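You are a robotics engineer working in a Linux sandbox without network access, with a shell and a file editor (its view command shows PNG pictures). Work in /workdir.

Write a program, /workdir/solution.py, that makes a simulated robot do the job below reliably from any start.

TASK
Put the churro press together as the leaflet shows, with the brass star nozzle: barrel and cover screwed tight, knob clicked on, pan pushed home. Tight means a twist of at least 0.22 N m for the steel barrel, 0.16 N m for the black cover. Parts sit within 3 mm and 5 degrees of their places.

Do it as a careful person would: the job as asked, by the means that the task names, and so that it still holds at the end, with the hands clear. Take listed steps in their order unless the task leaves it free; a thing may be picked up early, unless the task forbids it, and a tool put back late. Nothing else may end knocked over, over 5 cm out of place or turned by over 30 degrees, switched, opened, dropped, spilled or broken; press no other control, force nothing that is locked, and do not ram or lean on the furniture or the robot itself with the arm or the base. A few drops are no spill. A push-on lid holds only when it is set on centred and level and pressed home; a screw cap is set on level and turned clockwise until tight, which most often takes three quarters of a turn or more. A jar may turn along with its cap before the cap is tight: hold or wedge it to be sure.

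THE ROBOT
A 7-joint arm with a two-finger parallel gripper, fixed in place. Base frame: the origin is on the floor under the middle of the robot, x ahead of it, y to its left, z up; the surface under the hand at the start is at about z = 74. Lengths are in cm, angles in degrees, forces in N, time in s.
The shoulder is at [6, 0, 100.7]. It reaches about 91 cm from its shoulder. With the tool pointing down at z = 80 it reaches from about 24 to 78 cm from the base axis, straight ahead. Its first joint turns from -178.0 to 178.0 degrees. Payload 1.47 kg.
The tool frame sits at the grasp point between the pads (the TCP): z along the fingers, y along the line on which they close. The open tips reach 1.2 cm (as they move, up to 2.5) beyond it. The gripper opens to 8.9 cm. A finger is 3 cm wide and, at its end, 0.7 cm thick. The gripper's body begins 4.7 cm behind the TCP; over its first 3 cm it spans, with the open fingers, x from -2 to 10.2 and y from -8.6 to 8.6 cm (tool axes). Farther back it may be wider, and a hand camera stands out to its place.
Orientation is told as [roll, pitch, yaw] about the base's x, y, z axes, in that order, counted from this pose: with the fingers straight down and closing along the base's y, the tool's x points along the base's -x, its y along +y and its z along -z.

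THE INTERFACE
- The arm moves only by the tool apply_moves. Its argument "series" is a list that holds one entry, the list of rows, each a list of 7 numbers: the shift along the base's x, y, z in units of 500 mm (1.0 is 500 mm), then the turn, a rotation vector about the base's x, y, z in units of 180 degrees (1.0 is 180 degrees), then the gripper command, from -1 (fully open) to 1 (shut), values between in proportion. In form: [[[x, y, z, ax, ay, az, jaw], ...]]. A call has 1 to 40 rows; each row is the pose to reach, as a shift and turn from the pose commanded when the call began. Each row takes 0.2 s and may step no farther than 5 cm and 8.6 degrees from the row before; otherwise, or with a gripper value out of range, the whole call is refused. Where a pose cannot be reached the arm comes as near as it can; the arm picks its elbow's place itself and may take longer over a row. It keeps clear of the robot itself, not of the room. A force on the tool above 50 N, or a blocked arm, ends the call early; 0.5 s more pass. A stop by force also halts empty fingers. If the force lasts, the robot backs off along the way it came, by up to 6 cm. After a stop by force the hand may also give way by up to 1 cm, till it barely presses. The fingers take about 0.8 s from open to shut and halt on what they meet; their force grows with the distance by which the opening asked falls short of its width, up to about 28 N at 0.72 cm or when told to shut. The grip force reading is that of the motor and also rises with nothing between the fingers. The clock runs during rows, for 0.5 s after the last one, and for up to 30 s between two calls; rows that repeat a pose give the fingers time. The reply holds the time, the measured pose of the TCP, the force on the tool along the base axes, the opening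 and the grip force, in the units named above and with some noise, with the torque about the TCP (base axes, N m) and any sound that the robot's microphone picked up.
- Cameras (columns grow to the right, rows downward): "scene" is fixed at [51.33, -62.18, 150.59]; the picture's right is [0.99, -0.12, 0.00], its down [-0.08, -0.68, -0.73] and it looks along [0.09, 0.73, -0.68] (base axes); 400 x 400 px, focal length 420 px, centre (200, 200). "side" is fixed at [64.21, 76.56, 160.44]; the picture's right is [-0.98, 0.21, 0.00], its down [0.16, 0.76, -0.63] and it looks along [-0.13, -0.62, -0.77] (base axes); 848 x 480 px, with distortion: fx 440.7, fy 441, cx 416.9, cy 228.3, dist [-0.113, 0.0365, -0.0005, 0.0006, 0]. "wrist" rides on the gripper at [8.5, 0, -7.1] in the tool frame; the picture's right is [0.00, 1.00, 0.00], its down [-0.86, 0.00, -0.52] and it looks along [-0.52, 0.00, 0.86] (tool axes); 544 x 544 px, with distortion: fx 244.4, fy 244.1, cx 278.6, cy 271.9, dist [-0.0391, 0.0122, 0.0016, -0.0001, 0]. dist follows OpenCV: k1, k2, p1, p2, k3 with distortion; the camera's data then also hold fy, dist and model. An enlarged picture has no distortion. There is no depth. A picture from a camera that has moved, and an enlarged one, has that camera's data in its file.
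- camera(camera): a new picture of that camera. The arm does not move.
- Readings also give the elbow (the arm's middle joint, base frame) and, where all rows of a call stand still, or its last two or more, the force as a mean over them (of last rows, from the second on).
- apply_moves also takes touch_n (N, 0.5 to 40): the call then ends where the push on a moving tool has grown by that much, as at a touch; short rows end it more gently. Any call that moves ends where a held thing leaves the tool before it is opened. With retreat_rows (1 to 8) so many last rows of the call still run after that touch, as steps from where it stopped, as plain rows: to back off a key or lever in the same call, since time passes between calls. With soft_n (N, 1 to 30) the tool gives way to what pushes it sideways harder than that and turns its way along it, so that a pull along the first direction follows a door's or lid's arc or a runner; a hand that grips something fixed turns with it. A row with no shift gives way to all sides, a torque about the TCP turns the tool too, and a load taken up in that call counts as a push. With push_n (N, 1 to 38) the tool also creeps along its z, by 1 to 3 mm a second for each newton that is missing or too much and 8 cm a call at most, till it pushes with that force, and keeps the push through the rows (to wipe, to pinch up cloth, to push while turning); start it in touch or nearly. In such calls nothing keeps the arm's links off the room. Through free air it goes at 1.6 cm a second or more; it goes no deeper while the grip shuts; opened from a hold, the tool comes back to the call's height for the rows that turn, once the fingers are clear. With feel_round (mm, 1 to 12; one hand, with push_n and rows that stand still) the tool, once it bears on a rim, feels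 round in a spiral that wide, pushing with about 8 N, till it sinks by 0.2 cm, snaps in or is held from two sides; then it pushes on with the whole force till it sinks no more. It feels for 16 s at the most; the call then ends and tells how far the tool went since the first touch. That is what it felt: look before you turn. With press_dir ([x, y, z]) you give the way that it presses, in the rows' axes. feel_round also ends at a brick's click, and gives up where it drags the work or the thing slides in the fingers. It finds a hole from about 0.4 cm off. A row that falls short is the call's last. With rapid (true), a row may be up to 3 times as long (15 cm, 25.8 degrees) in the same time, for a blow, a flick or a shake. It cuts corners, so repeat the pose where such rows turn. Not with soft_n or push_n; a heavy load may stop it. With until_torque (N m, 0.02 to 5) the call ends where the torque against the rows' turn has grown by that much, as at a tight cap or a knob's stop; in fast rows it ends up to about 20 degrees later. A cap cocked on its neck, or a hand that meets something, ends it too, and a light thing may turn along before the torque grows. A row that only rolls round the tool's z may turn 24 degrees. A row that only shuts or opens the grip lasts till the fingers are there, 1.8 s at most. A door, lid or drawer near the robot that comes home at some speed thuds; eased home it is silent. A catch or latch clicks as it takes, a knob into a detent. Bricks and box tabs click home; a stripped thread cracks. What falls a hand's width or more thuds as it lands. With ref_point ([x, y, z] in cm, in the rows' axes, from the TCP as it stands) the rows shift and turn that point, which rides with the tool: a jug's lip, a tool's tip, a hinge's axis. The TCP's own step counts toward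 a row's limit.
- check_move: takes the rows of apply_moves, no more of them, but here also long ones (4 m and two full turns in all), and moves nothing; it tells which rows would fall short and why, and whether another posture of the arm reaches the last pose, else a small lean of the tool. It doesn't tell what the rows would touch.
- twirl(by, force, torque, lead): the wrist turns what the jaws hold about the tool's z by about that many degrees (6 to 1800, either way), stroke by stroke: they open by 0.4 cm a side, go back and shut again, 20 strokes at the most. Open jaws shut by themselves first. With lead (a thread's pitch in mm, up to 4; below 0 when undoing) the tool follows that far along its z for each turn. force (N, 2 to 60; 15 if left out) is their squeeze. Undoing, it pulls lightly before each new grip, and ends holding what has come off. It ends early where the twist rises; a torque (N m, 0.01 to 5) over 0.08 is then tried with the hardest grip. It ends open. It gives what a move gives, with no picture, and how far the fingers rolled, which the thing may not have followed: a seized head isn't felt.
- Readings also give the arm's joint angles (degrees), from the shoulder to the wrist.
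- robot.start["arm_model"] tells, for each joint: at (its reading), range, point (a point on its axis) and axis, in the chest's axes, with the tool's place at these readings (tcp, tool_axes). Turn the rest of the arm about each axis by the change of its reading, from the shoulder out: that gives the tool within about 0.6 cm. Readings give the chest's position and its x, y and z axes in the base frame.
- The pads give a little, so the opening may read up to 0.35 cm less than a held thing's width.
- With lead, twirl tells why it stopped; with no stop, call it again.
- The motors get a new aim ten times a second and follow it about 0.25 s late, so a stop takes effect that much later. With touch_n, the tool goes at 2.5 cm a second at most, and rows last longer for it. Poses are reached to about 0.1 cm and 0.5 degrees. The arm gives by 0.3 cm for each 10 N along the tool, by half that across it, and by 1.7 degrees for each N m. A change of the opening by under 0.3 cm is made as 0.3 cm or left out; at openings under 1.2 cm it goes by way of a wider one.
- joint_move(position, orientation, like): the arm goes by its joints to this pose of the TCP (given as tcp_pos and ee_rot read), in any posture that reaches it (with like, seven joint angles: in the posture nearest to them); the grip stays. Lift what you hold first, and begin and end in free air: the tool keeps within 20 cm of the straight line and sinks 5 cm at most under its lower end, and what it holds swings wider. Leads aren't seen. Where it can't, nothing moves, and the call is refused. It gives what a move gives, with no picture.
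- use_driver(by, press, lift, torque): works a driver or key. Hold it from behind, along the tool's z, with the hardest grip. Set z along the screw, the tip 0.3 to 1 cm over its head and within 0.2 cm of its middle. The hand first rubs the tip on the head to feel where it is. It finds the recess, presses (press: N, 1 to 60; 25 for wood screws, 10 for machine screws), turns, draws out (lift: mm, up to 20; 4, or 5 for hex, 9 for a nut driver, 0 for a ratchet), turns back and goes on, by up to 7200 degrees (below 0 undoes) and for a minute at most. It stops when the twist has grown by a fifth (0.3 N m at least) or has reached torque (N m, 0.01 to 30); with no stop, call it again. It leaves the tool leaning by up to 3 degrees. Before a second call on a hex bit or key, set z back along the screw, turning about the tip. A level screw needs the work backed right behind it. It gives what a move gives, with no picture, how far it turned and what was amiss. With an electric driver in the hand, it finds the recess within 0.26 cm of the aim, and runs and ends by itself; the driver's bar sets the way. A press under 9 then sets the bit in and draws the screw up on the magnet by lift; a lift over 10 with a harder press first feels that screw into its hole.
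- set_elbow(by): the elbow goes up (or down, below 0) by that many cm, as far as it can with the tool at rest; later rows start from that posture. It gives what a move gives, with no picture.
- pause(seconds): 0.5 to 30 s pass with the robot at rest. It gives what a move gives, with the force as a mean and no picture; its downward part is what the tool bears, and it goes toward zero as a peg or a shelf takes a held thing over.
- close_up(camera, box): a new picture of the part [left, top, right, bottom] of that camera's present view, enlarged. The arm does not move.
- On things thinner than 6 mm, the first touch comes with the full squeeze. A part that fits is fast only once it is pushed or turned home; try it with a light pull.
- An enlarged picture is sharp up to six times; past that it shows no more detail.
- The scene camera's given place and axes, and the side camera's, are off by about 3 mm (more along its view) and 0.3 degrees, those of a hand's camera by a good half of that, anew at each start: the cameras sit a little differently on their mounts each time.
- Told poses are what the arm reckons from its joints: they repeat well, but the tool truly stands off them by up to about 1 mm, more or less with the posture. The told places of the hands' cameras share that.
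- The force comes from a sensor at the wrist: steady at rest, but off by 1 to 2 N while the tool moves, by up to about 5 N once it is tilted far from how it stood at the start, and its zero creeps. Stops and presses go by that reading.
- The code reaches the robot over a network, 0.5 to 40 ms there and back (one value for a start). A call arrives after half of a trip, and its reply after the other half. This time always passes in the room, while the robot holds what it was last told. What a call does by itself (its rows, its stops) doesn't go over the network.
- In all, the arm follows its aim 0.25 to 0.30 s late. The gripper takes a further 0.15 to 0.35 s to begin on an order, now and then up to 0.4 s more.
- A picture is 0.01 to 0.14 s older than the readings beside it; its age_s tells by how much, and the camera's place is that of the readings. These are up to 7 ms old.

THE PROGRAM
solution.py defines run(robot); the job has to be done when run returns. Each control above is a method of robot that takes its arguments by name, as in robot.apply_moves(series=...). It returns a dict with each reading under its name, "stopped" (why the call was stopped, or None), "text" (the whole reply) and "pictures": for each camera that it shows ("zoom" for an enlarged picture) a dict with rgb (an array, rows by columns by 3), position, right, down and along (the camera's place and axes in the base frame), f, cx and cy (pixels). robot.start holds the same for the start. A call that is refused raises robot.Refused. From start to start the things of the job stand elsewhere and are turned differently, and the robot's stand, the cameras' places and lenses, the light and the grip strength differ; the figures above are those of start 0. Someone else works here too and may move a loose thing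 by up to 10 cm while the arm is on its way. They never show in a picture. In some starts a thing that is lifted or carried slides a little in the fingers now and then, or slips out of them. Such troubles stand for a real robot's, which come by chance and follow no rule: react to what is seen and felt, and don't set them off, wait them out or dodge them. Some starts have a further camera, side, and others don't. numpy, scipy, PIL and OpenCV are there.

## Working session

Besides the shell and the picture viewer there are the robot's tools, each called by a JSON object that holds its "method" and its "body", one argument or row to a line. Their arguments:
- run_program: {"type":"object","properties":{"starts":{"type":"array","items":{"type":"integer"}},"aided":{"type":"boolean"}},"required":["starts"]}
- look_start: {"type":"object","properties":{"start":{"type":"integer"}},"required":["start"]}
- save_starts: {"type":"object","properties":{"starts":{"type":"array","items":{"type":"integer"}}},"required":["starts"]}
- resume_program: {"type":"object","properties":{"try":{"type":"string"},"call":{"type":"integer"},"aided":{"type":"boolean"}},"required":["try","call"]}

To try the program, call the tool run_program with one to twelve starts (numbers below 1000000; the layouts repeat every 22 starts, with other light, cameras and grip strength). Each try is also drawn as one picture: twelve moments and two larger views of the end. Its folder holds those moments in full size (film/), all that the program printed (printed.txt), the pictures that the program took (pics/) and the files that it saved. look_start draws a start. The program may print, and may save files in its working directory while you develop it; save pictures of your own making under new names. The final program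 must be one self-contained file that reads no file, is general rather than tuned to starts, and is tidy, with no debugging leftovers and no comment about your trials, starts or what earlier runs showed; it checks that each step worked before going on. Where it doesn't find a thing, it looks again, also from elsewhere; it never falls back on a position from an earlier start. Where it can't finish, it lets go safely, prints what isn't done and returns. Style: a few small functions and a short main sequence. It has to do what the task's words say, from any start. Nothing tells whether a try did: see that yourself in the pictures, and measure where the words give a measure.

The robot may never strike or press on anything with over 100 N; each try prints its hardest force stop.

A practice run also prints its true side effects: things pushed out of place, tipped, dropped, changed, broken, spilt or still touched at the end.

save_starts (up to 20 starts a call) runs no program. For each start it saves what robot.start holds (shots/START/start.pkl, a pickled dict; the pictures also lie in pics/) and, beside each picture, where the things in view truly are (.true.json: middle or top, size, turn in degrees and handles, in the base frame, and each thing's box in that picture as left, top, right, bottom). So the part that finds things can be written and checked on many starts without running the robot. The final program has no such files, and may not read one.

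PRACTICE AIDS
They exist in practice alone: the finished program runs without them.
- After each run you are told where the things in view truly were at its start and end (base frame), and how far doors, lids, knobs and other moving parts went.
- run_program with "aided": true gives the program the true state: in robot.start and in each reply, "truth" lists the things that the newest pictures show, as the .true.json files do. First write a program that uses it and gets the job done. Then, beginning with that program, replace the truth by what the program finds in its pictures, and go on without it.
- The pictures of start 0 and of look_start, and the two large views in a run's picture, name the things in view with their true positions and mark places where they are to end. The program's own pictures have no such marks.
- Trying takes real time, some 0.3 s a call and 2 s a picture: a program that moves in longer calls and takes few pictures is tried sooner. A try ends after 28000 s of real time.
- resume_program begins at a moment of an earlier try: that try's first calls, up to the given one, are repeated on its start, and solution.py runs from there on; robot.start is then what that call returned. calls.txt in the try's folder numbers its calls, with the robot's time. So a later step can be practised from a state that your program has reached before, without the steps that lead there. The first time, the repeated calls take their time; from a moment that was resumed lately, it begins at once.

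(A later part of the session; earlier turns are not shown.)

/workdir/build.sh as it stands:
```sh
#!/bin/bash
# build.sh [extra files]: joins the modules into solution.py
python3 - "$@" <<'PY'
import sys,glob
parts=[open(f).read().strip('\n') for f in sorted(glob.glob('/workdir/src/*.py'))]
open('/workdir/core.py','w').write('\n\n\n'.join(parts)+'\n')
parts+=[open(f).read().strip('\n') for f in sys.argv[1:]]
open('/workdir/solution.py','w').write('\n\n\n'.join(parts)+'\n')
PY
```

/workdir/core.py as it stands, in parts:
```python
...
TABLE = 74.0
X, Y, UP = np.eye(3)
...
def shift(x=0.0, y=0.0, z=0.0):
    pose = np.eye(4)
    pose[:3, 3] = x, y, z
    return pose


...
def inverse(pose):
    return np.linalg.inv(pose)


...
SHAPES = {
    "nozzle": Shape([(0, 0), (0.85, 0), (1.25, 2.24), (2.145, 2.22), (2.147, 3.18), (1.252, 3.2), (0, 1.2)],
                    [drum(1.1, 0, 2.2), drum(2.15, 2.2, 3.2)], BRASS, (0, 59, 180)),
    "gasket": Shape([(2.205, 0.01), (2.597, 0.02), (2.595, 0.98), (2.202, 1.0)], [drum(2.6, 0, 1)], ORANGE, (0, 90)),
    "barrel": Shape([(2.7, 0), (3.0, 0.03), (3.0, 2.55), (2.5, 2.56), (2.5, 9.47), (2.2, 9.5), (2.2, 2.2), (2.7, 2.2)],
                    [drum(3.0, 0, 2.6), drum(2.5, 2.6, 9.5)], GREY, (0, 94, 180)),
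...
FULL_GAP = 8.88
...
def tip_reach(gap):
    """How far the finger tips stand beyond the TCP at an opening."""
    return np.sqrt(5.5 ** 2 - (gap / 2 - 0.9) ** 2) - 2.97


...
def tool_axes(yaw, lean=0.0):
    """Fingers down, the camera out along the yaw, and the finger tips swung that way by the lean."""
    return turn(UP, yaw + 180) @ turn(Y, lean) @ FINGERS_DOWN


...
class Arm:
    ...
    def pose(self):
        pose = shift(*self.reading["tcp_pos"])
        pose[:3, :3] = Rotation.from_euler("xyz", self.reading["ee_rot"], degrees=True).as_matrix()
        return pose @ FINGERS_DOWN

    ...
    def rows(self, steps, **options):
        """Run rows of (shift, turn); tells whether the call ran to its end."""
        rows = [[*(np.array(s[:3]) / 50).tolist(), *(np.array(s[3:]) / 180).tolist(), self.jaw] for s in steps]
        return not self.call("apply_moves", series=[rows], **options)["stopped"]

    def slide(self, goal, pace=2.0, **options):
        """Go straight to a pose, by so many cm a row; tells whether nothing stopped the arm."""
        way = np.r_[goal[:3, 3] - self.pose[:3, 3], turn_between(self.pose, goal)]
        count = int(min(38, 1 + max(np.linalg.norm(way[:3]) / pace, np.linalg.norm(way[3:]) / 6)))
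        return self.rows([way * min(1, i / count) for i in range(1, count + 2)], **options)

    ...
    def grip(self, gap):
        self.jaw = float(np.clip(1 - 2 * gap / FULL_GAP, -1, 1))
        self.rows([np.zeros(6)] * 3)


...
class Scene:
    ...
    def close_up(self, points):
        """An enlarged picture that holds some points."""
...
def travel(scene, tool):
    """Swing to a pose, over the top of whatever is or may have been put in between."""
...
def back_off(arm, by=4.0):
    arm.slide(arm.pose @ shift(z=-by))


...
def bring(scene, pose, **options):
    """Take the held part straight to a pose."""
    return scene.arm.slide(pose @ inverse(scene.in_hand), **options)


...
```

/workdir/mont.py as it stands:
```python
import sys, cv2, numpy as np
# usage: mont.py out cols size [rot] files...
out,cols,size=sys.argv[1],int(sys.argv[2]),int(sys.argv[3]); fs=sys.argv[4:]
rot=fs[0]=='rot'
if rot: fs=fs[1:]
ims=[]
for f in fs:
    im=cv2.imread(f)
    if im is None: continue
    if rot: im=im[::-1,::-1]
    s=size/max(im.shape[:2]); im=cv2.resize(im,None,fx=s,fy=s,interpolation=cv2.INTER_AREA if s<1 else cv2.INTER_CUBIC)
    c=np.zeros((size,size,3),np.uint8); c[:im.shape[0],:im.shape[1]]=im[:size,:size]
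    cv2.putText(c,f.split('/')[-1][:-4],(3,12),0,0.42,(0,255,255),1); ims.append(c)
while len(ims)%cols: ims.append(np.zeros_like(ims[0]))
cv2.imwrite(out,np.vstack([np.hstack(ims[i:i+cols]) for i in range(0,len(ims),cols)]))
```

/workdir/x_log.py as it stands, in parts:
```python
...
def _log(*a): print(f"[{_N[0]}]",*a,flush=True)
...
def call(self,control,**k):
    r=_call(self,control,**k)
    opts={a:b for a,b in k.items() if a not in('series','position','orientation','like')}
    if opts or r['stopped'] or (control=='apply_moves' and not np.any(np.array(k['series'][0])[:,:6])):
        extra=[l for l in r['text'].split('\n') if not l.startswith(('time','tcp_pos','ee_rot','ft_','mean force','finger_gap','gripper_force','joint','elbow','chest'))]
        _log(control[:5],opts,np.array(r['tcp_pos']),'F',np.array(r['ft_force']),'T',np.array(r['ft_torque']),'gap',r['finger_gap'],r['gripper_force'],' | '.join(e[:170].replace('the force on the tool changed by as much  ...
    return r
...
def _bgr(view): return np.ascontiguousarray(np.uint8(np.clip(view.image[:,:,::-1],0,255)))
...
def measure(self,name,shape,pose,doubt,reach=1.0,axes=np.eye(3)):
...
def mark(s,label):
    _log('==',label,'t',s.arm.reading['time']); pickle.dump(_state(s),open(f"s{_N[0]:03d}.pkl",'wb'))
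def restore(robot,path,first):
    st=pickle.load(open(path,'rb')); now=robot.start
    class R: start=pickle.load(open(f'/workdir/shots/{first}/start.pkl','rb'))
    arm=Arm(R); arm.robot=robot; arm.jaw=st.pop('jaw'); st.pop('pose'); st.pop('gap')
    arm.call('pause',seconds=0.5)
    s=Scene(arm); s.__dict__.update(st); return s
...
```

View /workdir/v/a.png

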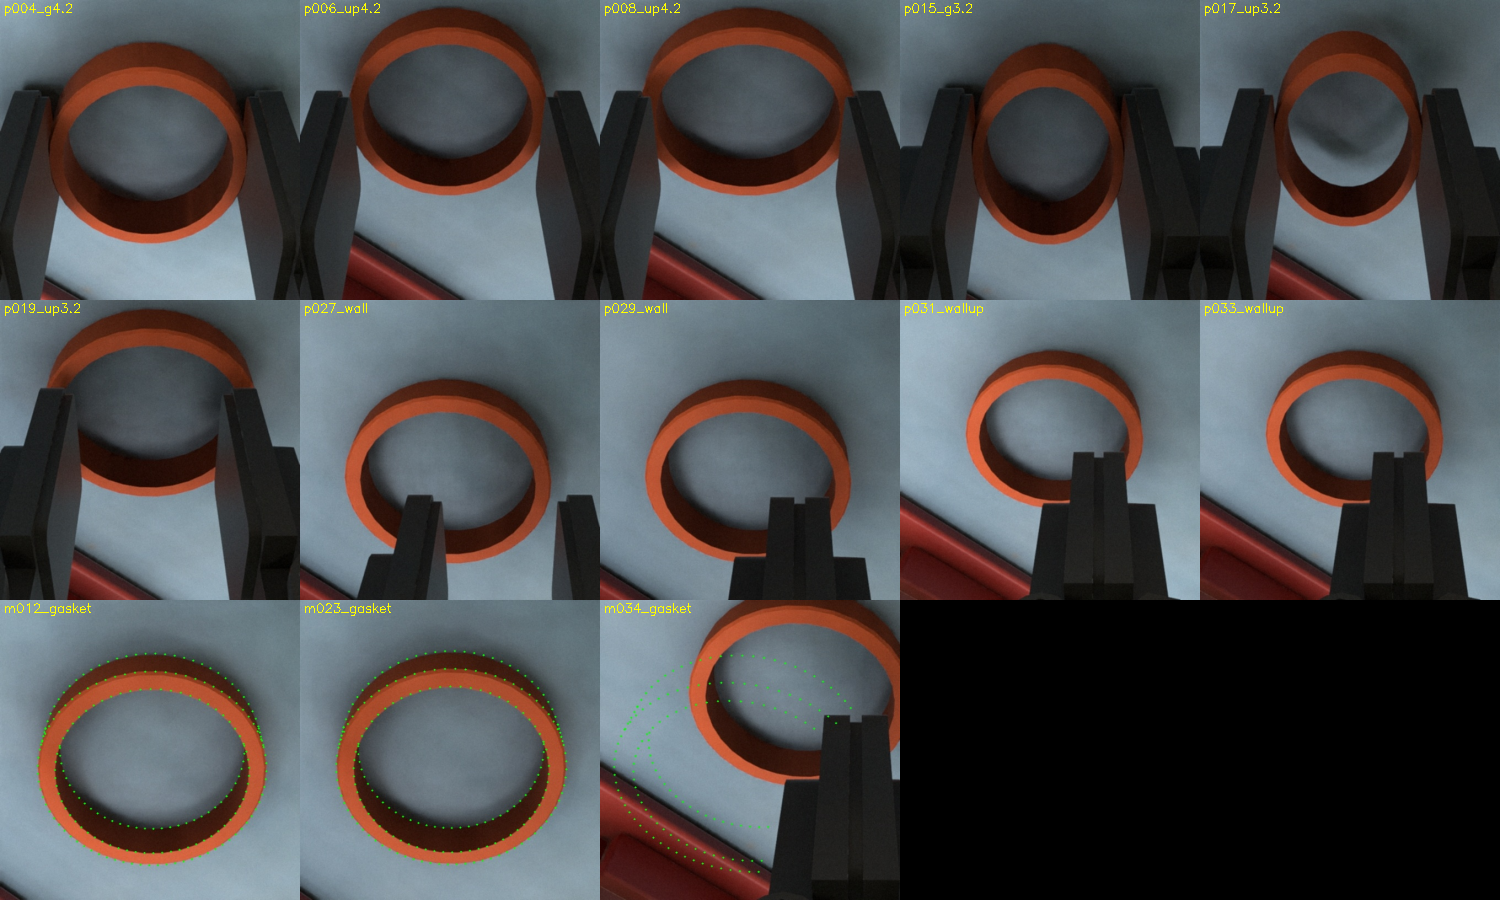

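```bash
cd /workdir && cat > x2.py <<'E'
def snap(sc,label,half=4,c=None):
    if c is None: c=sc.arm.pose[:3,3]+1.5*sc.arm.pose[:3,2]
    v=sc.close_up(c+half*np.array([X,-X,Y,-Y])); cv2.imwrite(f'p{_N[0]:03d}_{label}.jpg',_bgr(v))
def run(robot):
    sc=restore(robot,'/workdir/runs/009_start0/s032.pkl',0); arm=sc.arm; sc.mount_error=np.array([0.01,-0.1,-0.04])
    arm.jaw=1-2*6.8/FULL_GAP
    g=shift(76.76,12.48,74); back_off(arm,3)
    arm.grip(2.4)
    T=g@shift(z=2.53+0.45)@tool_axes(90)@shift(y=-2.1)
    print(T[:3,3])
    if T[0,3]>76.7: T=g@shift(z=2.53+0.45)@tool_axes(90)@shift(y=2.1)
    arm.slide(shift(z=2)@T); arm.slide(T,touch_n=4); snap(sc,'wall',5,g[:3,3])
    arm.grip(0); snap(sc,'wall',5,g[:3,3])
    arm.slide(shift(z=2)@T); snap(sc,'wallup',5,g[:3,3]+2*UP)
    arm.call('pause',seconds=8); snap(sc,'wallup',5,g[:3,3]+2*UP)
    sc.held='gasket'; sc.in_hand=inverse(T)@g; sc.loose.pop('gasket')
    a,p=sc.measure('gasket',SHAPES['gasket'],arm.pose@sc.in_hand,(.3,.3,.3,4,4,4),0.5,arm.pose[:3,:3])
    sc.in_hand=inverse(arm.pose)@p
    mark(sc,'wall')
    goal=shift(66.03,9.94,81.39)
    travel(sc,shift(0,-3,3)@goal@inverse(sc.in_hand))
    a,p=sc.measure('gasket',SHAPES['gasket'],arm.pose@sc.in_hand,(.3,.3,.3,4,4,4),0.5,arm.pose[:3,:3])
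    sc.in_hand=inverse(arm.pose)@p
    for h in (2,1.3,1.3): bring(sc,shift(z=h)@goal)
    snap(sc,'over',4,goal[:3,3]+UP)
    bring(sc,goal,pace=0.1,touch_n=3); _log('foot',(arm.pose@sc.in_hand)[:3,3]-[0,0,TABLE]); snap(sc,'in',4,goal[:3,3]+UP)
    arm.grip(1.6); snap(sc,'open',4,goal[:3,3]+UP)
    back_off(arm); snap(sc,'end',4,goal[:3,3]+UP)
E
./build.sh x_log.py x2.py
```

```text
(no output)
```

{"method": "resume_program", "body": {
  "try": "runs/009_start0",
  "call": 38
}}

```text
start 0: the program ran to its end; ended at 101 s after 27 calls; force stops 0; side effects: none; picture: runs/012_start0/film.png
truly, at the start (base frame, cm): brass star nozzle middle [55.3, 50.2, 75.6], turned 137.0 degrees; orange gasket middle [76.7, 12.5, 74.5], turned 154.0 degrees; white plunger middle [59.1, -27.2, 80.5], turned -50.0 degrees; wooden palm disc middle [55.0, 19.8, 74.7], turned 4.0 degrees; steel drip pan middle [55.4, -7.2, 74.9], turned -111.0 degrees; steel barrel middle [70.1, 24.2, 76.8], turned -139.0 degrees; black cover middle [68.2, -5.4, 74.8], turned -55.0 degrees; red knob middle [48.1, 19.0, 75.1], turned -101.0 degrees; plain steel nozzle middle [58.0, 28.2, 76.0], turned -90.0 degrees; nozzle block middle [58.0, 32.0, 75.3], turned -90.0 degrees
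truly, at the end (base frame, cm): brass star nozzle middle [65.9, 10.0, 80.8], turned 108.0 degrees; orange gasket middle [65.9, 10.0, 82.7], turned 152.0 degrees; white plunger middle [59.1, -27.2, 80.5], turned -50.0 degrees; wooden palm disc middle [55.0, 19.8, 74.7], turned 4.0 degrees; steel drip pan middle [55.4, -7.2, 74.9], turned -111.0 degrees; steel barrel middle [70.1, 24.2, 76.8], turned -139.0 degrees; black cover middle [68.2, -5.4, 74.8], turned -55.0 degrees; red knob middle [48.1, 19.0, 75.1], turned -101.0 degrees; plain steel nozzle middle [58.0, 28.2, 76.0], turned -90.0 degrees; nozzle block middle [58.0, 32.0, 75.3], turned -90.0 degrees; leaflet middle [94.1, 1.9, 87.3], turned -83.0 degrees
[1] pause {'seconds': 0.5} [76.38 12.07 76.89] F [ 0.1  0.2 -0.1] T [-0.03  0.01  0.  ] gap 6.8 0.0 
[3] apply {} [76.42 12.08 79.85] F [ 0.2  0.1 -0.1] T [-0.01  0.02 -0.01] gap 2.35 0.0 
[74.66 12.48 76.98]
[5] apply {'touch_n': 4} [74.67 12.4  76.95] F [ 0.3 -0.1  0.1] T [0.02 0.04 0.  ] gap 2.35 0.0 
[7] apply {} [74.68 12.4  76.97] F [-0.1 -0.1  0. ] T [ 0.01 -0.01  0.  ] gap 0.97 27.8 
[11] pause {'seconds': 8} [74.67 12.53 79.02] F [0.1 0.1 0.1] T [-0.02  0.02 -0.01] gap 0.97 27.7 
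[13]   measure gasket held 0.89 at [76.82 12.43 76.07] d [-0.12  0.04 -0.03] turn [-0.65  0.07 -0.  ]
[13] == wall t 89.3
[17]   measure gasket held 0.90 at [66.03  6.94 84.42] d [ 0.   -0.01 -0.02] turn [ 0.02 -0.03 -0.  ]
[22] apply {'touch_n': 3} [63.9  10.07 85.32] F [-0.3  0.1  0.1] T [-0.02 -0.04  0.  ] gap 0.97 27.7 stopped in row 6: TOUCH
[22] foot [65.99  9.95  8.35]
[24] apply {} [63.91 10.07 85.35] F [ 0.  -0.1  0.4] T [0.01 0.   0.  ] gap 1.57 0.0
```

```bash
cd /workdir && python3 mont.py v/a.png 5 340 runs/012_start0/p*.jpg runs/012_start0/m*.jpg
```

```text
(no output)
```

View /workdir/v/a.png

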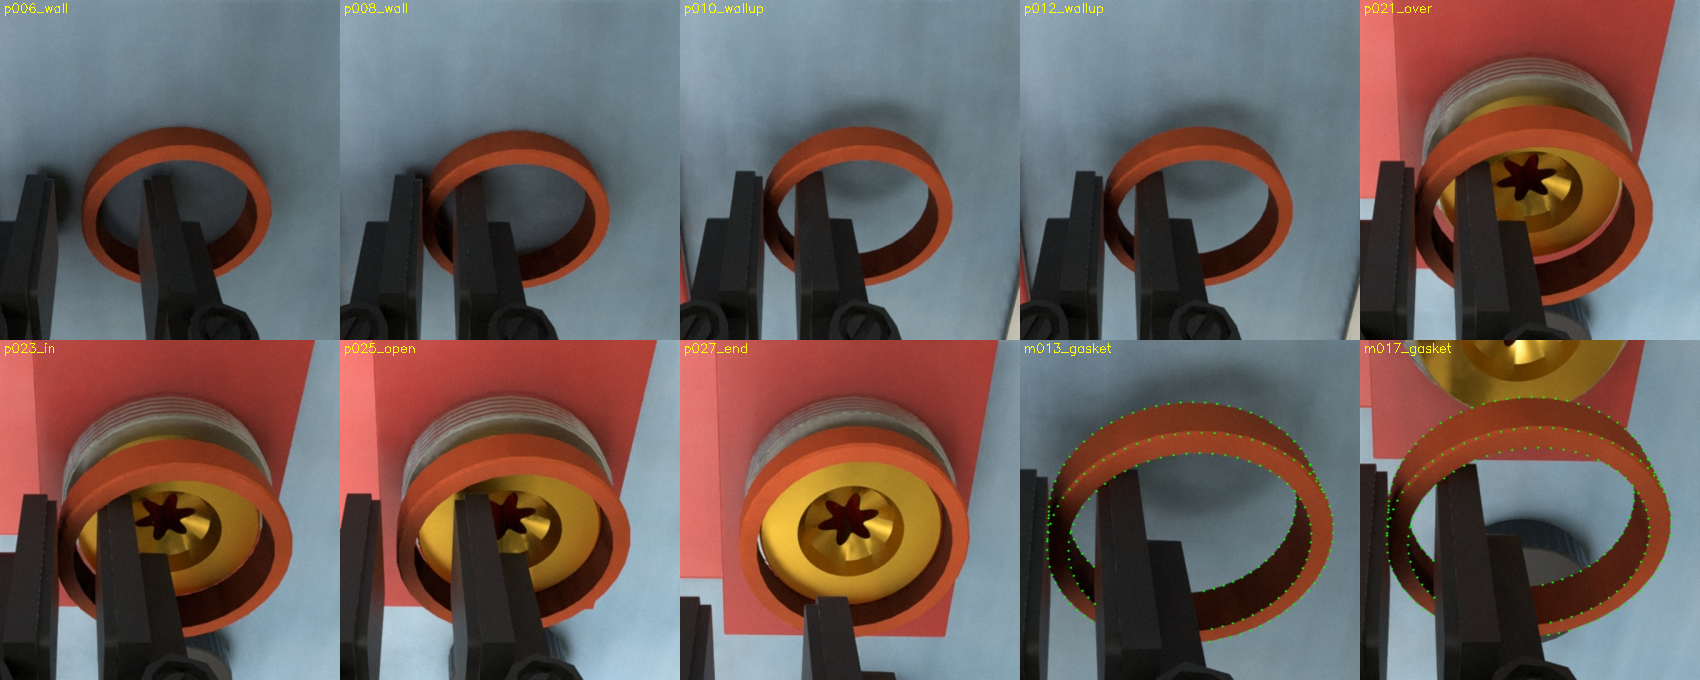

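```bash
cd /workdir && cat runs/012_start0/calls.txt | tail -16 | tr '\n' ';'; cat > x2.py <<'E'
def snap(sc,label,half=4,c=None):
    if c is None: c=sc.arm.pose[:3,3]+1.5*sc.arm.pose[:3,2]
    v=sc.close_up(c+half*np.array([X,-X,Y,-Y])); cv2.imwrite(f'p{_N[0]:03d}_{label}.jpg',_bgr(v))
def run(robot):
    sc=restore(robot,'/workdir/runs/012_start0/s013.pkl',0); arm=sc.arm
    goal=shift(66.0,9.94,81.39)
    def look():
        a,p=sc.measure('gasket',SHAPES['gasket'],arm.pose@sc.in_hand,(.3,.3,.3,4,4,4),0.3,arm.pose[:3,:3]); sc.in_hand=inverse(arm.pose)@p
    for dx,dy in ((0,0),(0.12,0),(-0.12,0),(0,0.12),(0,-0.2)):
        for h in (2,1.2): bring(sc,shift(dx,dy,h)@goal)
        look()
        bring(sc,shift(dx,dy,0)@goal,pace=0.1,touch_n=2); _log('foot',(arm.pose@sc.in_hand)[:3,3]-[0,0,TABLE])
        r=arm.call('apply_moves',series=[[[0,0,0,0,0,0,arm.jaw]]*3],push_n=5,feel_round=3,press_dir=[0,0,-1]); print(r['text'].split('\n')[-3:], r['time'])
        _log('foot',(arm.pose@sc.in_hand)[:3,3]-[0,0,TABLE])
        if dy<0: break
        arm.slide(shift(z=1.5)@arm.pose,pace=0.3)
    snap(sc,'in',4,goal[:3,3]+UP)
    arm.grip(1.6); snap(sc,'open',4,goal[:3,3]+UP)
    back_off(arm); snap(sc,'end',4,goal[:3,3]+UP)
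E
./build.sh x_log.py x2.py
```

```text
50 89.3 s close_up;51 89.4 s close_up;52 90.6 s joint_move;53 92.3 s joint_move;54 93.2 s joint_move;55 93.2 s close_up;56 94.5 s apply_moves;57 95.5 s apply_moves;58 96.5 s apply_moves;59 96.5 s close_up;60 98.3 s apply_moves;61 98.3 s close_up;62 100.0 s apply_moves;63 100.0 s close_up;64 101.4 s apply_moves;65 101.4 s close_up;
```

{"method": "resume_program", "body": {
  "try": "runs/012_start0",
  "call": 56
}}

```text
start 0: the program ran to its end; ended at 179 s after 35 calls; force stops 0; side effects: none; picture: runs/013_start0/film.png
truly, at the start (base frame, cm): brass star nozzle middle [55.3, 50.2, 75.6], turned 137.0 degrees; orange gasket middle [76.7, 12.5, 74.5], turned 154.0 degrees; white plunger middle [59.1, -27.2, 80.5], turned -50.0 degrees; wooden palm disc middle [55.0, 19.8, 74.7], turned 4.0 degrees; steel drip pan middle [55.4, -7.2, 74.9], turned -111.0 degrees; steel barrel middle [70.1, 24.2, 76.8], turned -139.0 degrees; black cover middle [68.2, -5.4, 74.8], turned -55.0 degrees; red knob middle [48.1, 19.0, 75.1], turned -101.0 degrees; plain steel nozzle middle [58.0, 28.2, 76.0], turned -90.0 degrees; nozzle block middle [58.0, 32.0, 75.3], turned -90.0 degrees
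truly, at the end (base frame, cm): brass star nozzle middle [66.1, 9.9, 80.8], turned 127.0 degrees; orange gasket middle [66.0, 9.9, 82.6], turned 151.0 degrees; white plunger middle [59.1, -27.2, 80.5], turned -50.0 degrees; wooden palm disc middle [55.0, 19.8, 74.7], turned 4.0 degrees; steel drip pan middle [55.4, -7.2, 74.9], turned -111.0 degrees; steel barrel middle [70.1, 24.2, 76.8], turned -139.0 degrees; black cover middle [68.2, -5.4, 74.8], turned -55.0 degrees; red knob middle [48.1, 19.0, 75.1], turned -101.0 degrees; plain steel nozzle middle [58.0, 28.2, 76.0], turned -90.0 degrees; nozzle block middle [58.0, 32.0, 75.3], turned -90.0 degrees; leaflet middle [94.1, 1.9, 87.3], turned -83.0 degrees
turn [-1.68 -0.22 -0.  ]
[17] apply {'touch_n': 2} [63.9  10.02 85.32] F [-0.4 -0.2  1.4] T [ 0.04 -0.03  0.  ] gap 0.97 27.7 stopped in row 6: TOUCH
[17] foot [65.96  9.95  8.41]
[18] apply {'push_n': 5, 'feel_round': 3, 'press_dir': [0, 0, -1]} [63.88  9.91 84.95] F [-0.2  1.1  1.3] T [0.   0.02 0.01] gap 0.97 28.0 the tool went since the first touch: [-0.01, -0.11, -0.33] | stopped in row 3: it sank and bears again, or is held from two sides; the commanded pose is now the measured one
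['chest position: [-0.01, -0.0, 100.7]', 'chest axes: [[1.0, 0.0, 0.0], [0.0, 1.0, 0.0], [0.0, 0.0, 1.0]]', 'stopped in row 3: it sank and bears again, or is held from two sides; the commanded pose is now the measured one'] 141.2
[18] foot [65.98  9.85  8.06]
[22]   measure gasket held 0.86 at [66.02 10.05 82.65] d [-0.01 -0.01 -0.06] turn [-1.2   0.09 -0.02]
[23] apply {'touch_n': 2} [64.05 10.12 85.32] F [-0.1  0.3  0.5] T [-0.04 -0.04  0.  ] gap 0.97 27.9 stopped in row 5: TOUCH
[23] foot [66.04 10.03  8.42]
[24] apply {'push_n': 5, 'feel_round': 3, 'press_dir': [0, 0, -1]} [63.91 10.   84.97] F [1.2 0.7 0.5] T [-0.06  0.    0.01] gap 0.97 28.5 the tool went since the first touch: [-0.18, -0.12, -0.35] | stopped in row 3: it sank and bears again, or is held from two sides; the commanded pose is now the measured one
['chest position: [-0.01, -0.0, 100.7]', 'chest axes: [[1.0, 0.0, 0.0], [0.0, 1.0, 0.0], [0.0, 0.0, 1.0]]', 'stopped in row 3: it sank and bears again, or is held from two sides; the commanded pose is now the measured one'] 156.8
[24] foot [65.95  9.86  8.1 ]
[28]   measure gasket held 0.88 at [65.98  9.71 82.55] d [ 0.01 -0.01 -0.04] turn [-0.33 -0.2   0.01]
[29] apply {'touch_n': 2} [64.08  9.82 85.33] F [-0.3  0.2  0.1] T [-0.05 -0.01  0.01] gap 0.97 28.2 stopped in row 5: TOUCH
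[29] foot [66.03  9.76  8.44]
[30] apply {'push_n': 5, 'feel_round': 3, 'press_dir': [0, 0, -1]} [63.95  9.93 84.99] F [0.3 0.5 0.8] T [-0.01 -0.11  0.  ] gap 0.97 27.8 the tool went since the first touch: [-0.13, 0.1, -0.33] | stopped in row 3: it sank and bears again, or is held from two sides; the commanded pose is now the measured one
['chest position: [-0.01, -0.0, 100.7]', 'chest axes: [[1.0, 0.0, 0.0], [0.0, 1.0, 0.0], [0.0, 0.0, 1.0]]', 'stopped in row 3: it sank and bears again, or is held from two sides; the commanded pose is now the measured one'] 176.1
[30] foot [65.94  9.81  8.13]
[32] apply {} [63.94  9.92 85.03] F [-1.1  0.2  0.9] T [-0.07 -0.04 -0.02] gap 1.57 0.1
```

```bash
cd /workdir && grep -v "^\['chest" runs/013_start0/printed.txt | head -14 | cut -c1-260; python3 mont.py v/a.png 4 400 runs/013_start0/p*.jpg runs/013_start0/m028*.jpg
```

```text
[1] pause {'seconds': 0.5} [63.91 10.09 86.32] F [ 0.  -0.1  0.2] T [ 0.01  0.   -0.01] gap 0.97 28.0 
[4]   measure gasket held 0.88 at [65.99 10.02 82.59] d [-0.03 -0.02 -0.05] turn [-0.02  0.03 -0.  ]
[5] apply {'touch_n': 2} [63.96 10.13 85.34] F [-0.1  0.6  1. ] T [-0.09 -0.05  0.01] gap 0.97 27.9 stopped in row 5: TOUCH
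[5] foot [66.04  9.97  8.41]
[6] apply {'push_n': 5, 'feel_round': 3, 'press_dir': [0, 0, -1]} [63.86  9.94 84.92] F [0.4 1.2 0.7] T [-0.02 -0.01  0.01] gap 0.97 27.7 the tool went since the first touch: [-0.08, -0.22, -0.4] | stopped in row 3: it sank and bears again, or is held from two
[6] foot [65.96  9.77  8.  ]
[10]   measure gasket held 0.89 at [66.2   9.94 82.64] d [0.07 0.01 0.  ] turn [-1.33 -0.32  0.  ]
[11] apply {'touch_n': 2} [64.06 10.07 85.34] F [-0.6 -0.2  0.6] T [ 0.   -0.05  0.  ] gap 0.97 27.7 stopped in row 5: TOUCH
[11] foot [66.16 10.    8.41]
[12] apply {'push_n': 5, 'feel_round': 3, 'press_dir': [0, 0, -1]} [64.05 10.27 84.95] F [ 0.1 -0.3  1. ] T [-0.02 -0.03 -0.02] gap 0.97 27.8 the tool went since the first touch: [-0.07, 0.18, -0.39] | stopped in row 3: it sank and bears again, or is held from
[12] foot [66.12 10.08  7.99]
[16]   measure gasket held 0.88 at [65.97  9.94 82.6 ] d [-0.01  0.02 -0.08] turn [-1.68 -0.22 -0.  ]
[17] apply {'touch_n': 2} [63.9  10.02 85.32] F [-0.4 -0.2  1.4] T [ 0.04 -0.03  0.  ] gap 0.97 27.7 stopped in row 6: TOUCH
[17] foot [65.96  9.95  8.41]
```

View /workdir/v/a.png

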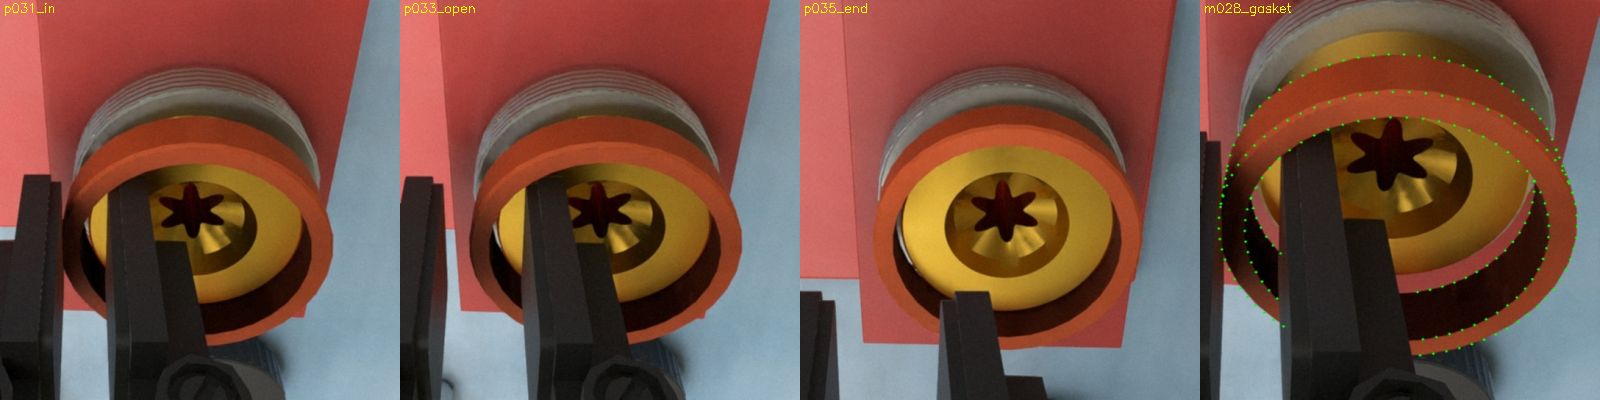

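```bash
cd /workdir && tail -2 runs/013_start0/calls.txt; cat > x2.py <<'E'
def snap(sc,label,half=4,c=None):
    if c is None: c=sc.arm.pose[:3,3]+1.5*sc.arm.pose[:3,2]
    v=sc.close_up(c+half*np.array([X,-X,Y,-Y])); cv2.imwrite(f'p{_N[0]:03d}_{label}.jpg',_bgr(v))
def run(robot):
    sc=restore(robot,'/workdir/runs/012_start0/s013.pkl',0); arm=sc.arm; sc.held=None
    goal=shift(66.0,9.94,81.39)
    arm.grip(4.0)
    T=goal@shift(z=1+tip_reach(4.0))@tool_axes(90)
    arm.slide(shift(z=2.5)@T)
    sc.measure('gasket',SHAPES['gasket'],shift(z=0.7)@goal,(.3,.3,.3,6,6,.1),0.3)
    arm.slide(shift(z=-0.3)@T,pace=0.15,touch_n=2); _log(arm.pose[2,3]-T[2,3])
    arm.slide(shift(z=-0.6)@T,pace=0.1,touch_n=12); _log(arm.pose[2,3]-T[2,3])
    back_off(arm,2.5)
    sc.measure('gasket',SHAPES['gasket'],goal,(.3,.3,.3,6,6,.1),0.3)
    mark(sc,'gasket on')
E
./build.sh x_log.py x2.py
```

```text
90 178.9 s apply_moves
91 179.0 s close_up
```

{"method": "resume_program", "body": {
  "try": "runs/012_start0",
  "call": 65
}}

```text
start 0: the program ran to its end; ended at 113 s after 8 calls; force stops 0; side effects: none; picture: runs/014_start0/film.png
truly, at the start (base frame, cm): brass star nozzle middle [55.3, 50.2, 75.6], turned 137.0 degrees; orange gasket middle [76.7, 12.5, 74.5], turned 154.0 degrees; white plunger middle [59.1, -27.2, 80.5], turned -50.0 degrees; wooden palm disc middle [55.0, 19.8, 74.7], turned 4.0 degrees; steel drip pan middle [55.4, -7.2, 74.9], turned -111.0 degrees; steel barrel middle [70.1, 24.2, 76.8], turned -139.0 degrees; black cover middle [68.2, -5.4, 74.8], turned -55.0 degrees; red knob middle [48.1, 19.0, 75.1], turned -101.0 degrees; plain steel nozzle middle [58.0, 28.2, 76.0], turned -90.0 degrees; nozzle block middle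 [58.0, 32.0, 75.3], turned -90.0 degrees
truly, at the end (base frame, cm): brass star nozzle middle [66.0, 10.0, 80.8], turned 108.0 degrees; orange gasket middle [66.0, 10.0, 82.5], turned 152.0 degrees; white plunger middle [59.1, -27.2, 80.5], turned -50.0 degrees; wooden palm disc middle [55.0, 19.8, 74.7], turned 4.0 degrees; steel drip pan middle [55.4, -7.2, 74.9], turned -111.0 degrees; steel barrel middle [70.1, 24.2, 76.8], turned -139.0 degrees; black cover middle [68.2, -5.4, 74.8], turned -55.0 degrees; red knob middle [48.1, 19.0, 75.1], turned -101.0 degrees; plain steel nozzle middle [58.0, 28.2, 76.0], turned -90.0 degrees; nozzle block middle [58.0, 32.0, 75.3], turned -90.0 degrees; leaflet middle [94.1, 1.9, 87.3], turned -83.0 degrees
[1] pause {'seconds': 0.5} [63.93 10.04 89.37] F [ 0.1  0.2 -0.6] T [-0.04  0.02  0.  ] gap 1.57 0.1 
[2] apply {} [63.93 10.04 89.37] F [-0.1  0.4 -0.3] T [-0.07 -0.01  0.  ] gap 3.97 0.2 
[4]   measure gasket  0.87 at [65.99  9.93 82.19] d [ 0.   -0.01  0.1 ] turn [-0.41  1.19  0.  ]
[5] apply {'touch_n': 2} [65.97 10.01 85.65] F [0.1 0.  0. ] T [-0.01  0.02  0.  ] gap 3.97 0.1 stopped in row 14: TOUCH
[5] 0.841122565877015
[6] apply {'touch_n': 12} [66.06 10.   85.46] F [0.5 0.  1.1] T [-0.04  0.   -0.01] gap 3.97 0.0 stopped in row 13: TOUCH
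[6] 0.651122565877003
[8]   measure gasket  0.94 at [66.11  9.92 81.97] d [ 0.11 -0.02  0.58] turn [-0.24 -0.57 -0.  ]
[8] == gasket on t 113.0
```

{"method": "resume_program", "body": {
  "try": "runs/013_start0",
  "call": 90
}}

```text
start 0: the program ran to its end; ended at 191 s after 8 calls; force stops 0; side effects: none; picture: runs/015_start0/film.png
truly, at the start (base frame, cm): brass star nozzle middle [55.3, 50.2, 75.6], turned 137.0 degrees; orange gasket middle [76.7, 12.5, 74.5], turned 154.0 degrees; white plunger middle [59.1, -27.2, 80.5], turned -50.0 degrees; wooden palm disc middle [55.0, 19.8, 74.7], turned 4.0 degrees; steel drip pan middle [55.4, -7.2, 74.9], turned -111.0 degrees; steel barrel middle [70.1, 24.2, 76.8], turned -139.0 degrees; black cover middle [68.2, -5.4, 74.8], turned -55.0 degrees; red knob middle [48.1, 19.0, 75.1], turned -101.0 degrees; plain steel nozzle middle [58.0, 28.2, 76.0], turned -90.0 degrees; nozzle block middle [58.0, 32.0, 75.3], turned -90.0 degrees
truly, at the end (base frame, cm): brass star nozzle middle [66.1, 9.9, 80.8], turned 126.0 degrees; orange gasket middle [66.1, 9.9, 82.4], turned 150.0 degrees; white plunger middle [59.1, -27.2, 80.5], turned -50.0 degrees; wooden palm disc middle [55.0, 19.8, 74.7], turned 4.0 degrees; steel drip pan middle [55.4, -7.2, 74.9], turned -111.0 degrees; steel barrel middle [70.1, 24.2, 76.8], turned -139.0 degrees; black cover middle [68.2, -5.4, 74.8], turned -55.0 degrees; red knob middle [48.1, 19.0, 75.1], turned -101.0 degrees; plain steel nozzle middle [58.0, 28.2, 76.0], turned -90.0 degrees; nozzle block middle [58.0, 32.0, 75.3], turned -90.0 degrees; leaflet middle [94.1, 1.9, 87.3], turned -83.0 degrees
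[1] pause {'seconds': 0.5} [64.23  9.86 88.97] F [-0.1  0.2  0. ] T [-0.03 -0.01  0.  ] gap 1.57 0.0 
[2] apply {} [64.23  9.85 88.98] F [ 0.   0.1 -0.3] T [-0.02  0.01  0.  ] gap 3.97 0.0 
[4]   measure gasket  0.89 at [66.13  9.8  82.1 ] d [ 0.12 -0.14  0.01] turn [-0.33 -1.16 -0.  ]
[5] apply {'touch_n': 2} [66.01  9.97 85.53] F [-0.1 -0.1  0.4] T [0.01 0.   0.  ] gap 3.97 0.0 stopped in row 15: TOUCH
[5] 0.7211225658770104
[6] apply {'touch_n': 12} [66.02  9.98 85.31] F [-0.8 -0.2  1.2] T [-0.02 -0.04 -0.01] gap 3.97 0.0 stopped in row 14: TOUCH
[6] 0.5011225658770115
[8]   measure gasket  0.90 at [66.2   9.81 81.86] d [ 0.2  -0.13  0.47] turn [-0.28 -0.56 -0.  ]
[8] == gasket on t 190.9
```

```bash
cd /workdir && tail -2 runs/014_start0/calls.txt; cat > x2.py <<'E'
def run(robot):
    sc=restore(robot,'/workdir/runs/014_start0/s008.pkl',0); arm=sc.arm; sc.held=None
    goal=shift(66.05,9.94,81.39)
    T=goal@shift(z=1+tip_reach(4.0))@tool_axes(90)
    arm.slide(shift(z=-0.3)@T,pace=0.15,touch_n=2); _log(arm.pose[2,3]-T[2,3])
    for f in (5,10,15,20,26,32):
        arm.rows([np.zeros(6)]*10,push_n=f); _log(arm.pose[2,3]-T[2,3])
    back_off(arm,2.5)
    sc.measure('gasket',SHAPES['gasket'],goal,(.3,.3,.3,6,6,.1),0.3)
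    mark(sc,'gasket on')
E
./build.sh x_log.py x2.py
```

```text
72 113.0 s apply_moves
73 113.1 s close_up
```

{"method": "resume_program", "body": {
  "try": "runs/014_start0",
  "call": 72
}}

```text
start 0: the program ran to its end; ended at 135 s after 10 calls; force stops 0; side effects: none; picture: runs/016_start0/film.png
truly, at the start (base frame, cm): brass star nozzle middle [55.3, 50.2, 75.6], turned 137.0 degrees; orange gasket middle [76.7, 12.5, 74.5], turned 154.0 degrees; white plunger middle [59.1, -27.2, 80.5], turned -50.0 degrees; wooden palm disc middle [55.0, 19.8, 74.7], turned 4.0 degrees; steel drip pan middle [55.4, -7.2, 74.9], turned -111.0 degrees; steel barrel middle [70.1, 24.2, 76.8], turned -139.0 degrees; black cover middle [68.2, -5.4, 74.8], turned -55.0 degrees; red knob middle [48.1, 19.0, 75.1], turned -101.0 degrees; plain steel nozzle middle [58.0, 28.2, 76.0], turned -90.0 degrees; nozzle block middle [58.0, 32.0, 75.3], turned -90.0 degrees
truly, at the end (base frame, cm): brass star nozzle middle [66.0, 10.0, 80.8], turned 108.0 degrees; orange gasket middle [66.1, 10.0, 81.9], turned 152.0 degrees; white plunger middle [59.1, -27.2, 80.5], turned -50.0 degrees; wooden palm disc middle [55.0, 19.8, 74.7], turned 4.0 degrees; steel drip pan middle [55.4, -7.2, 74.9], turned -111.0 degrees; steel barrel middle [70.1, 24.2, 76.8], turned -139.0 degrees; black cover middle [68.2, -5.4, 74.8], turned -55.0 degrees; red knob middle [48.1, 19.0, 75.1], turned -101.0 degrees; plain steel nozzle middle [58.0, 28.2, 76.0], turned -90.0 degrees; nozzle block middle [58.0, 32.0, 75.3], turned -90.0 degrees; leaflet middle [94.1, 1.9, 87.3], turned -83.0 degrees
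[1] pause {'seconds': 0.5} [65.97  9.88 87.88] F [-0.2  0.   0.1] T [ 0.   -0.03  0.  ] gap 3.97 0.0 
[2] apply {'touch_n': 2} [66.03 10.   85.46] F [-0.3  0.7  0.4] T [-0.13 -0.02  0.  ] gap 3.97 0.0 stopped in row 19: TOUCH
[2] 0.651122565877003
[3] apply {'push_n': 5} [66.06 10.01 85.42] F [-0.6  0.3  5.1] T [ 0.03  0.   -0.02] gap 3.97 0.2 
[3] 0.611122565877011
[4] apply {'push_n': 10} [66.08 10.   85.4 ] F [-3.1  0.1  9.6] T [0.   0.08 0.  ] gap 4.05 2.1 
[4] 0.591122565877015
[5] apply {'push_n': 15} [66.14 10.01 85.26] F [-3.2 -0.5 14.6] T [0.01 0.16 0.  ] gap 4.08 3.3 
[5] 0.4511225658770144
[6] apply {'push_n': 20} [66.23  9.99 84.81] F [-4.3 -0.7 20.4] T [-0.04  0.3   0.02] gap 4.16 4.8 
[6] 0.0011225658770115388
[7] apply {'push_n': 26} [66.27  9.99 84.79] F [-7.1 -1.1 26.8] T [-0.04  0.5   0.01] gap 4.24 6.7 
[7] -0.018877434122984482
[8] apply {'push_n': 32} [66.31  9.99 84.76] F [-9.8 -1.7 32.5] T [-0.05  0.8   0.01] gap 4.29 8.8 
[8] -0.04887743412298562
[9] apply {} [65.98  9.89 84.99] F [-0.2  0.1  0. ] T [-0.01 -0.03  0.  ] gap 3.97 0.0 stopped in row 3: the held thing left the tool; the commanded pose is now the measured one
[10]   measure gasket  0.89 at [66.19  9.89 81.37] d [ 0.13 -0.05 -0.02] turn [-0.23 -1.25 -0.01]
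[10] == gasket on t 135.1
```

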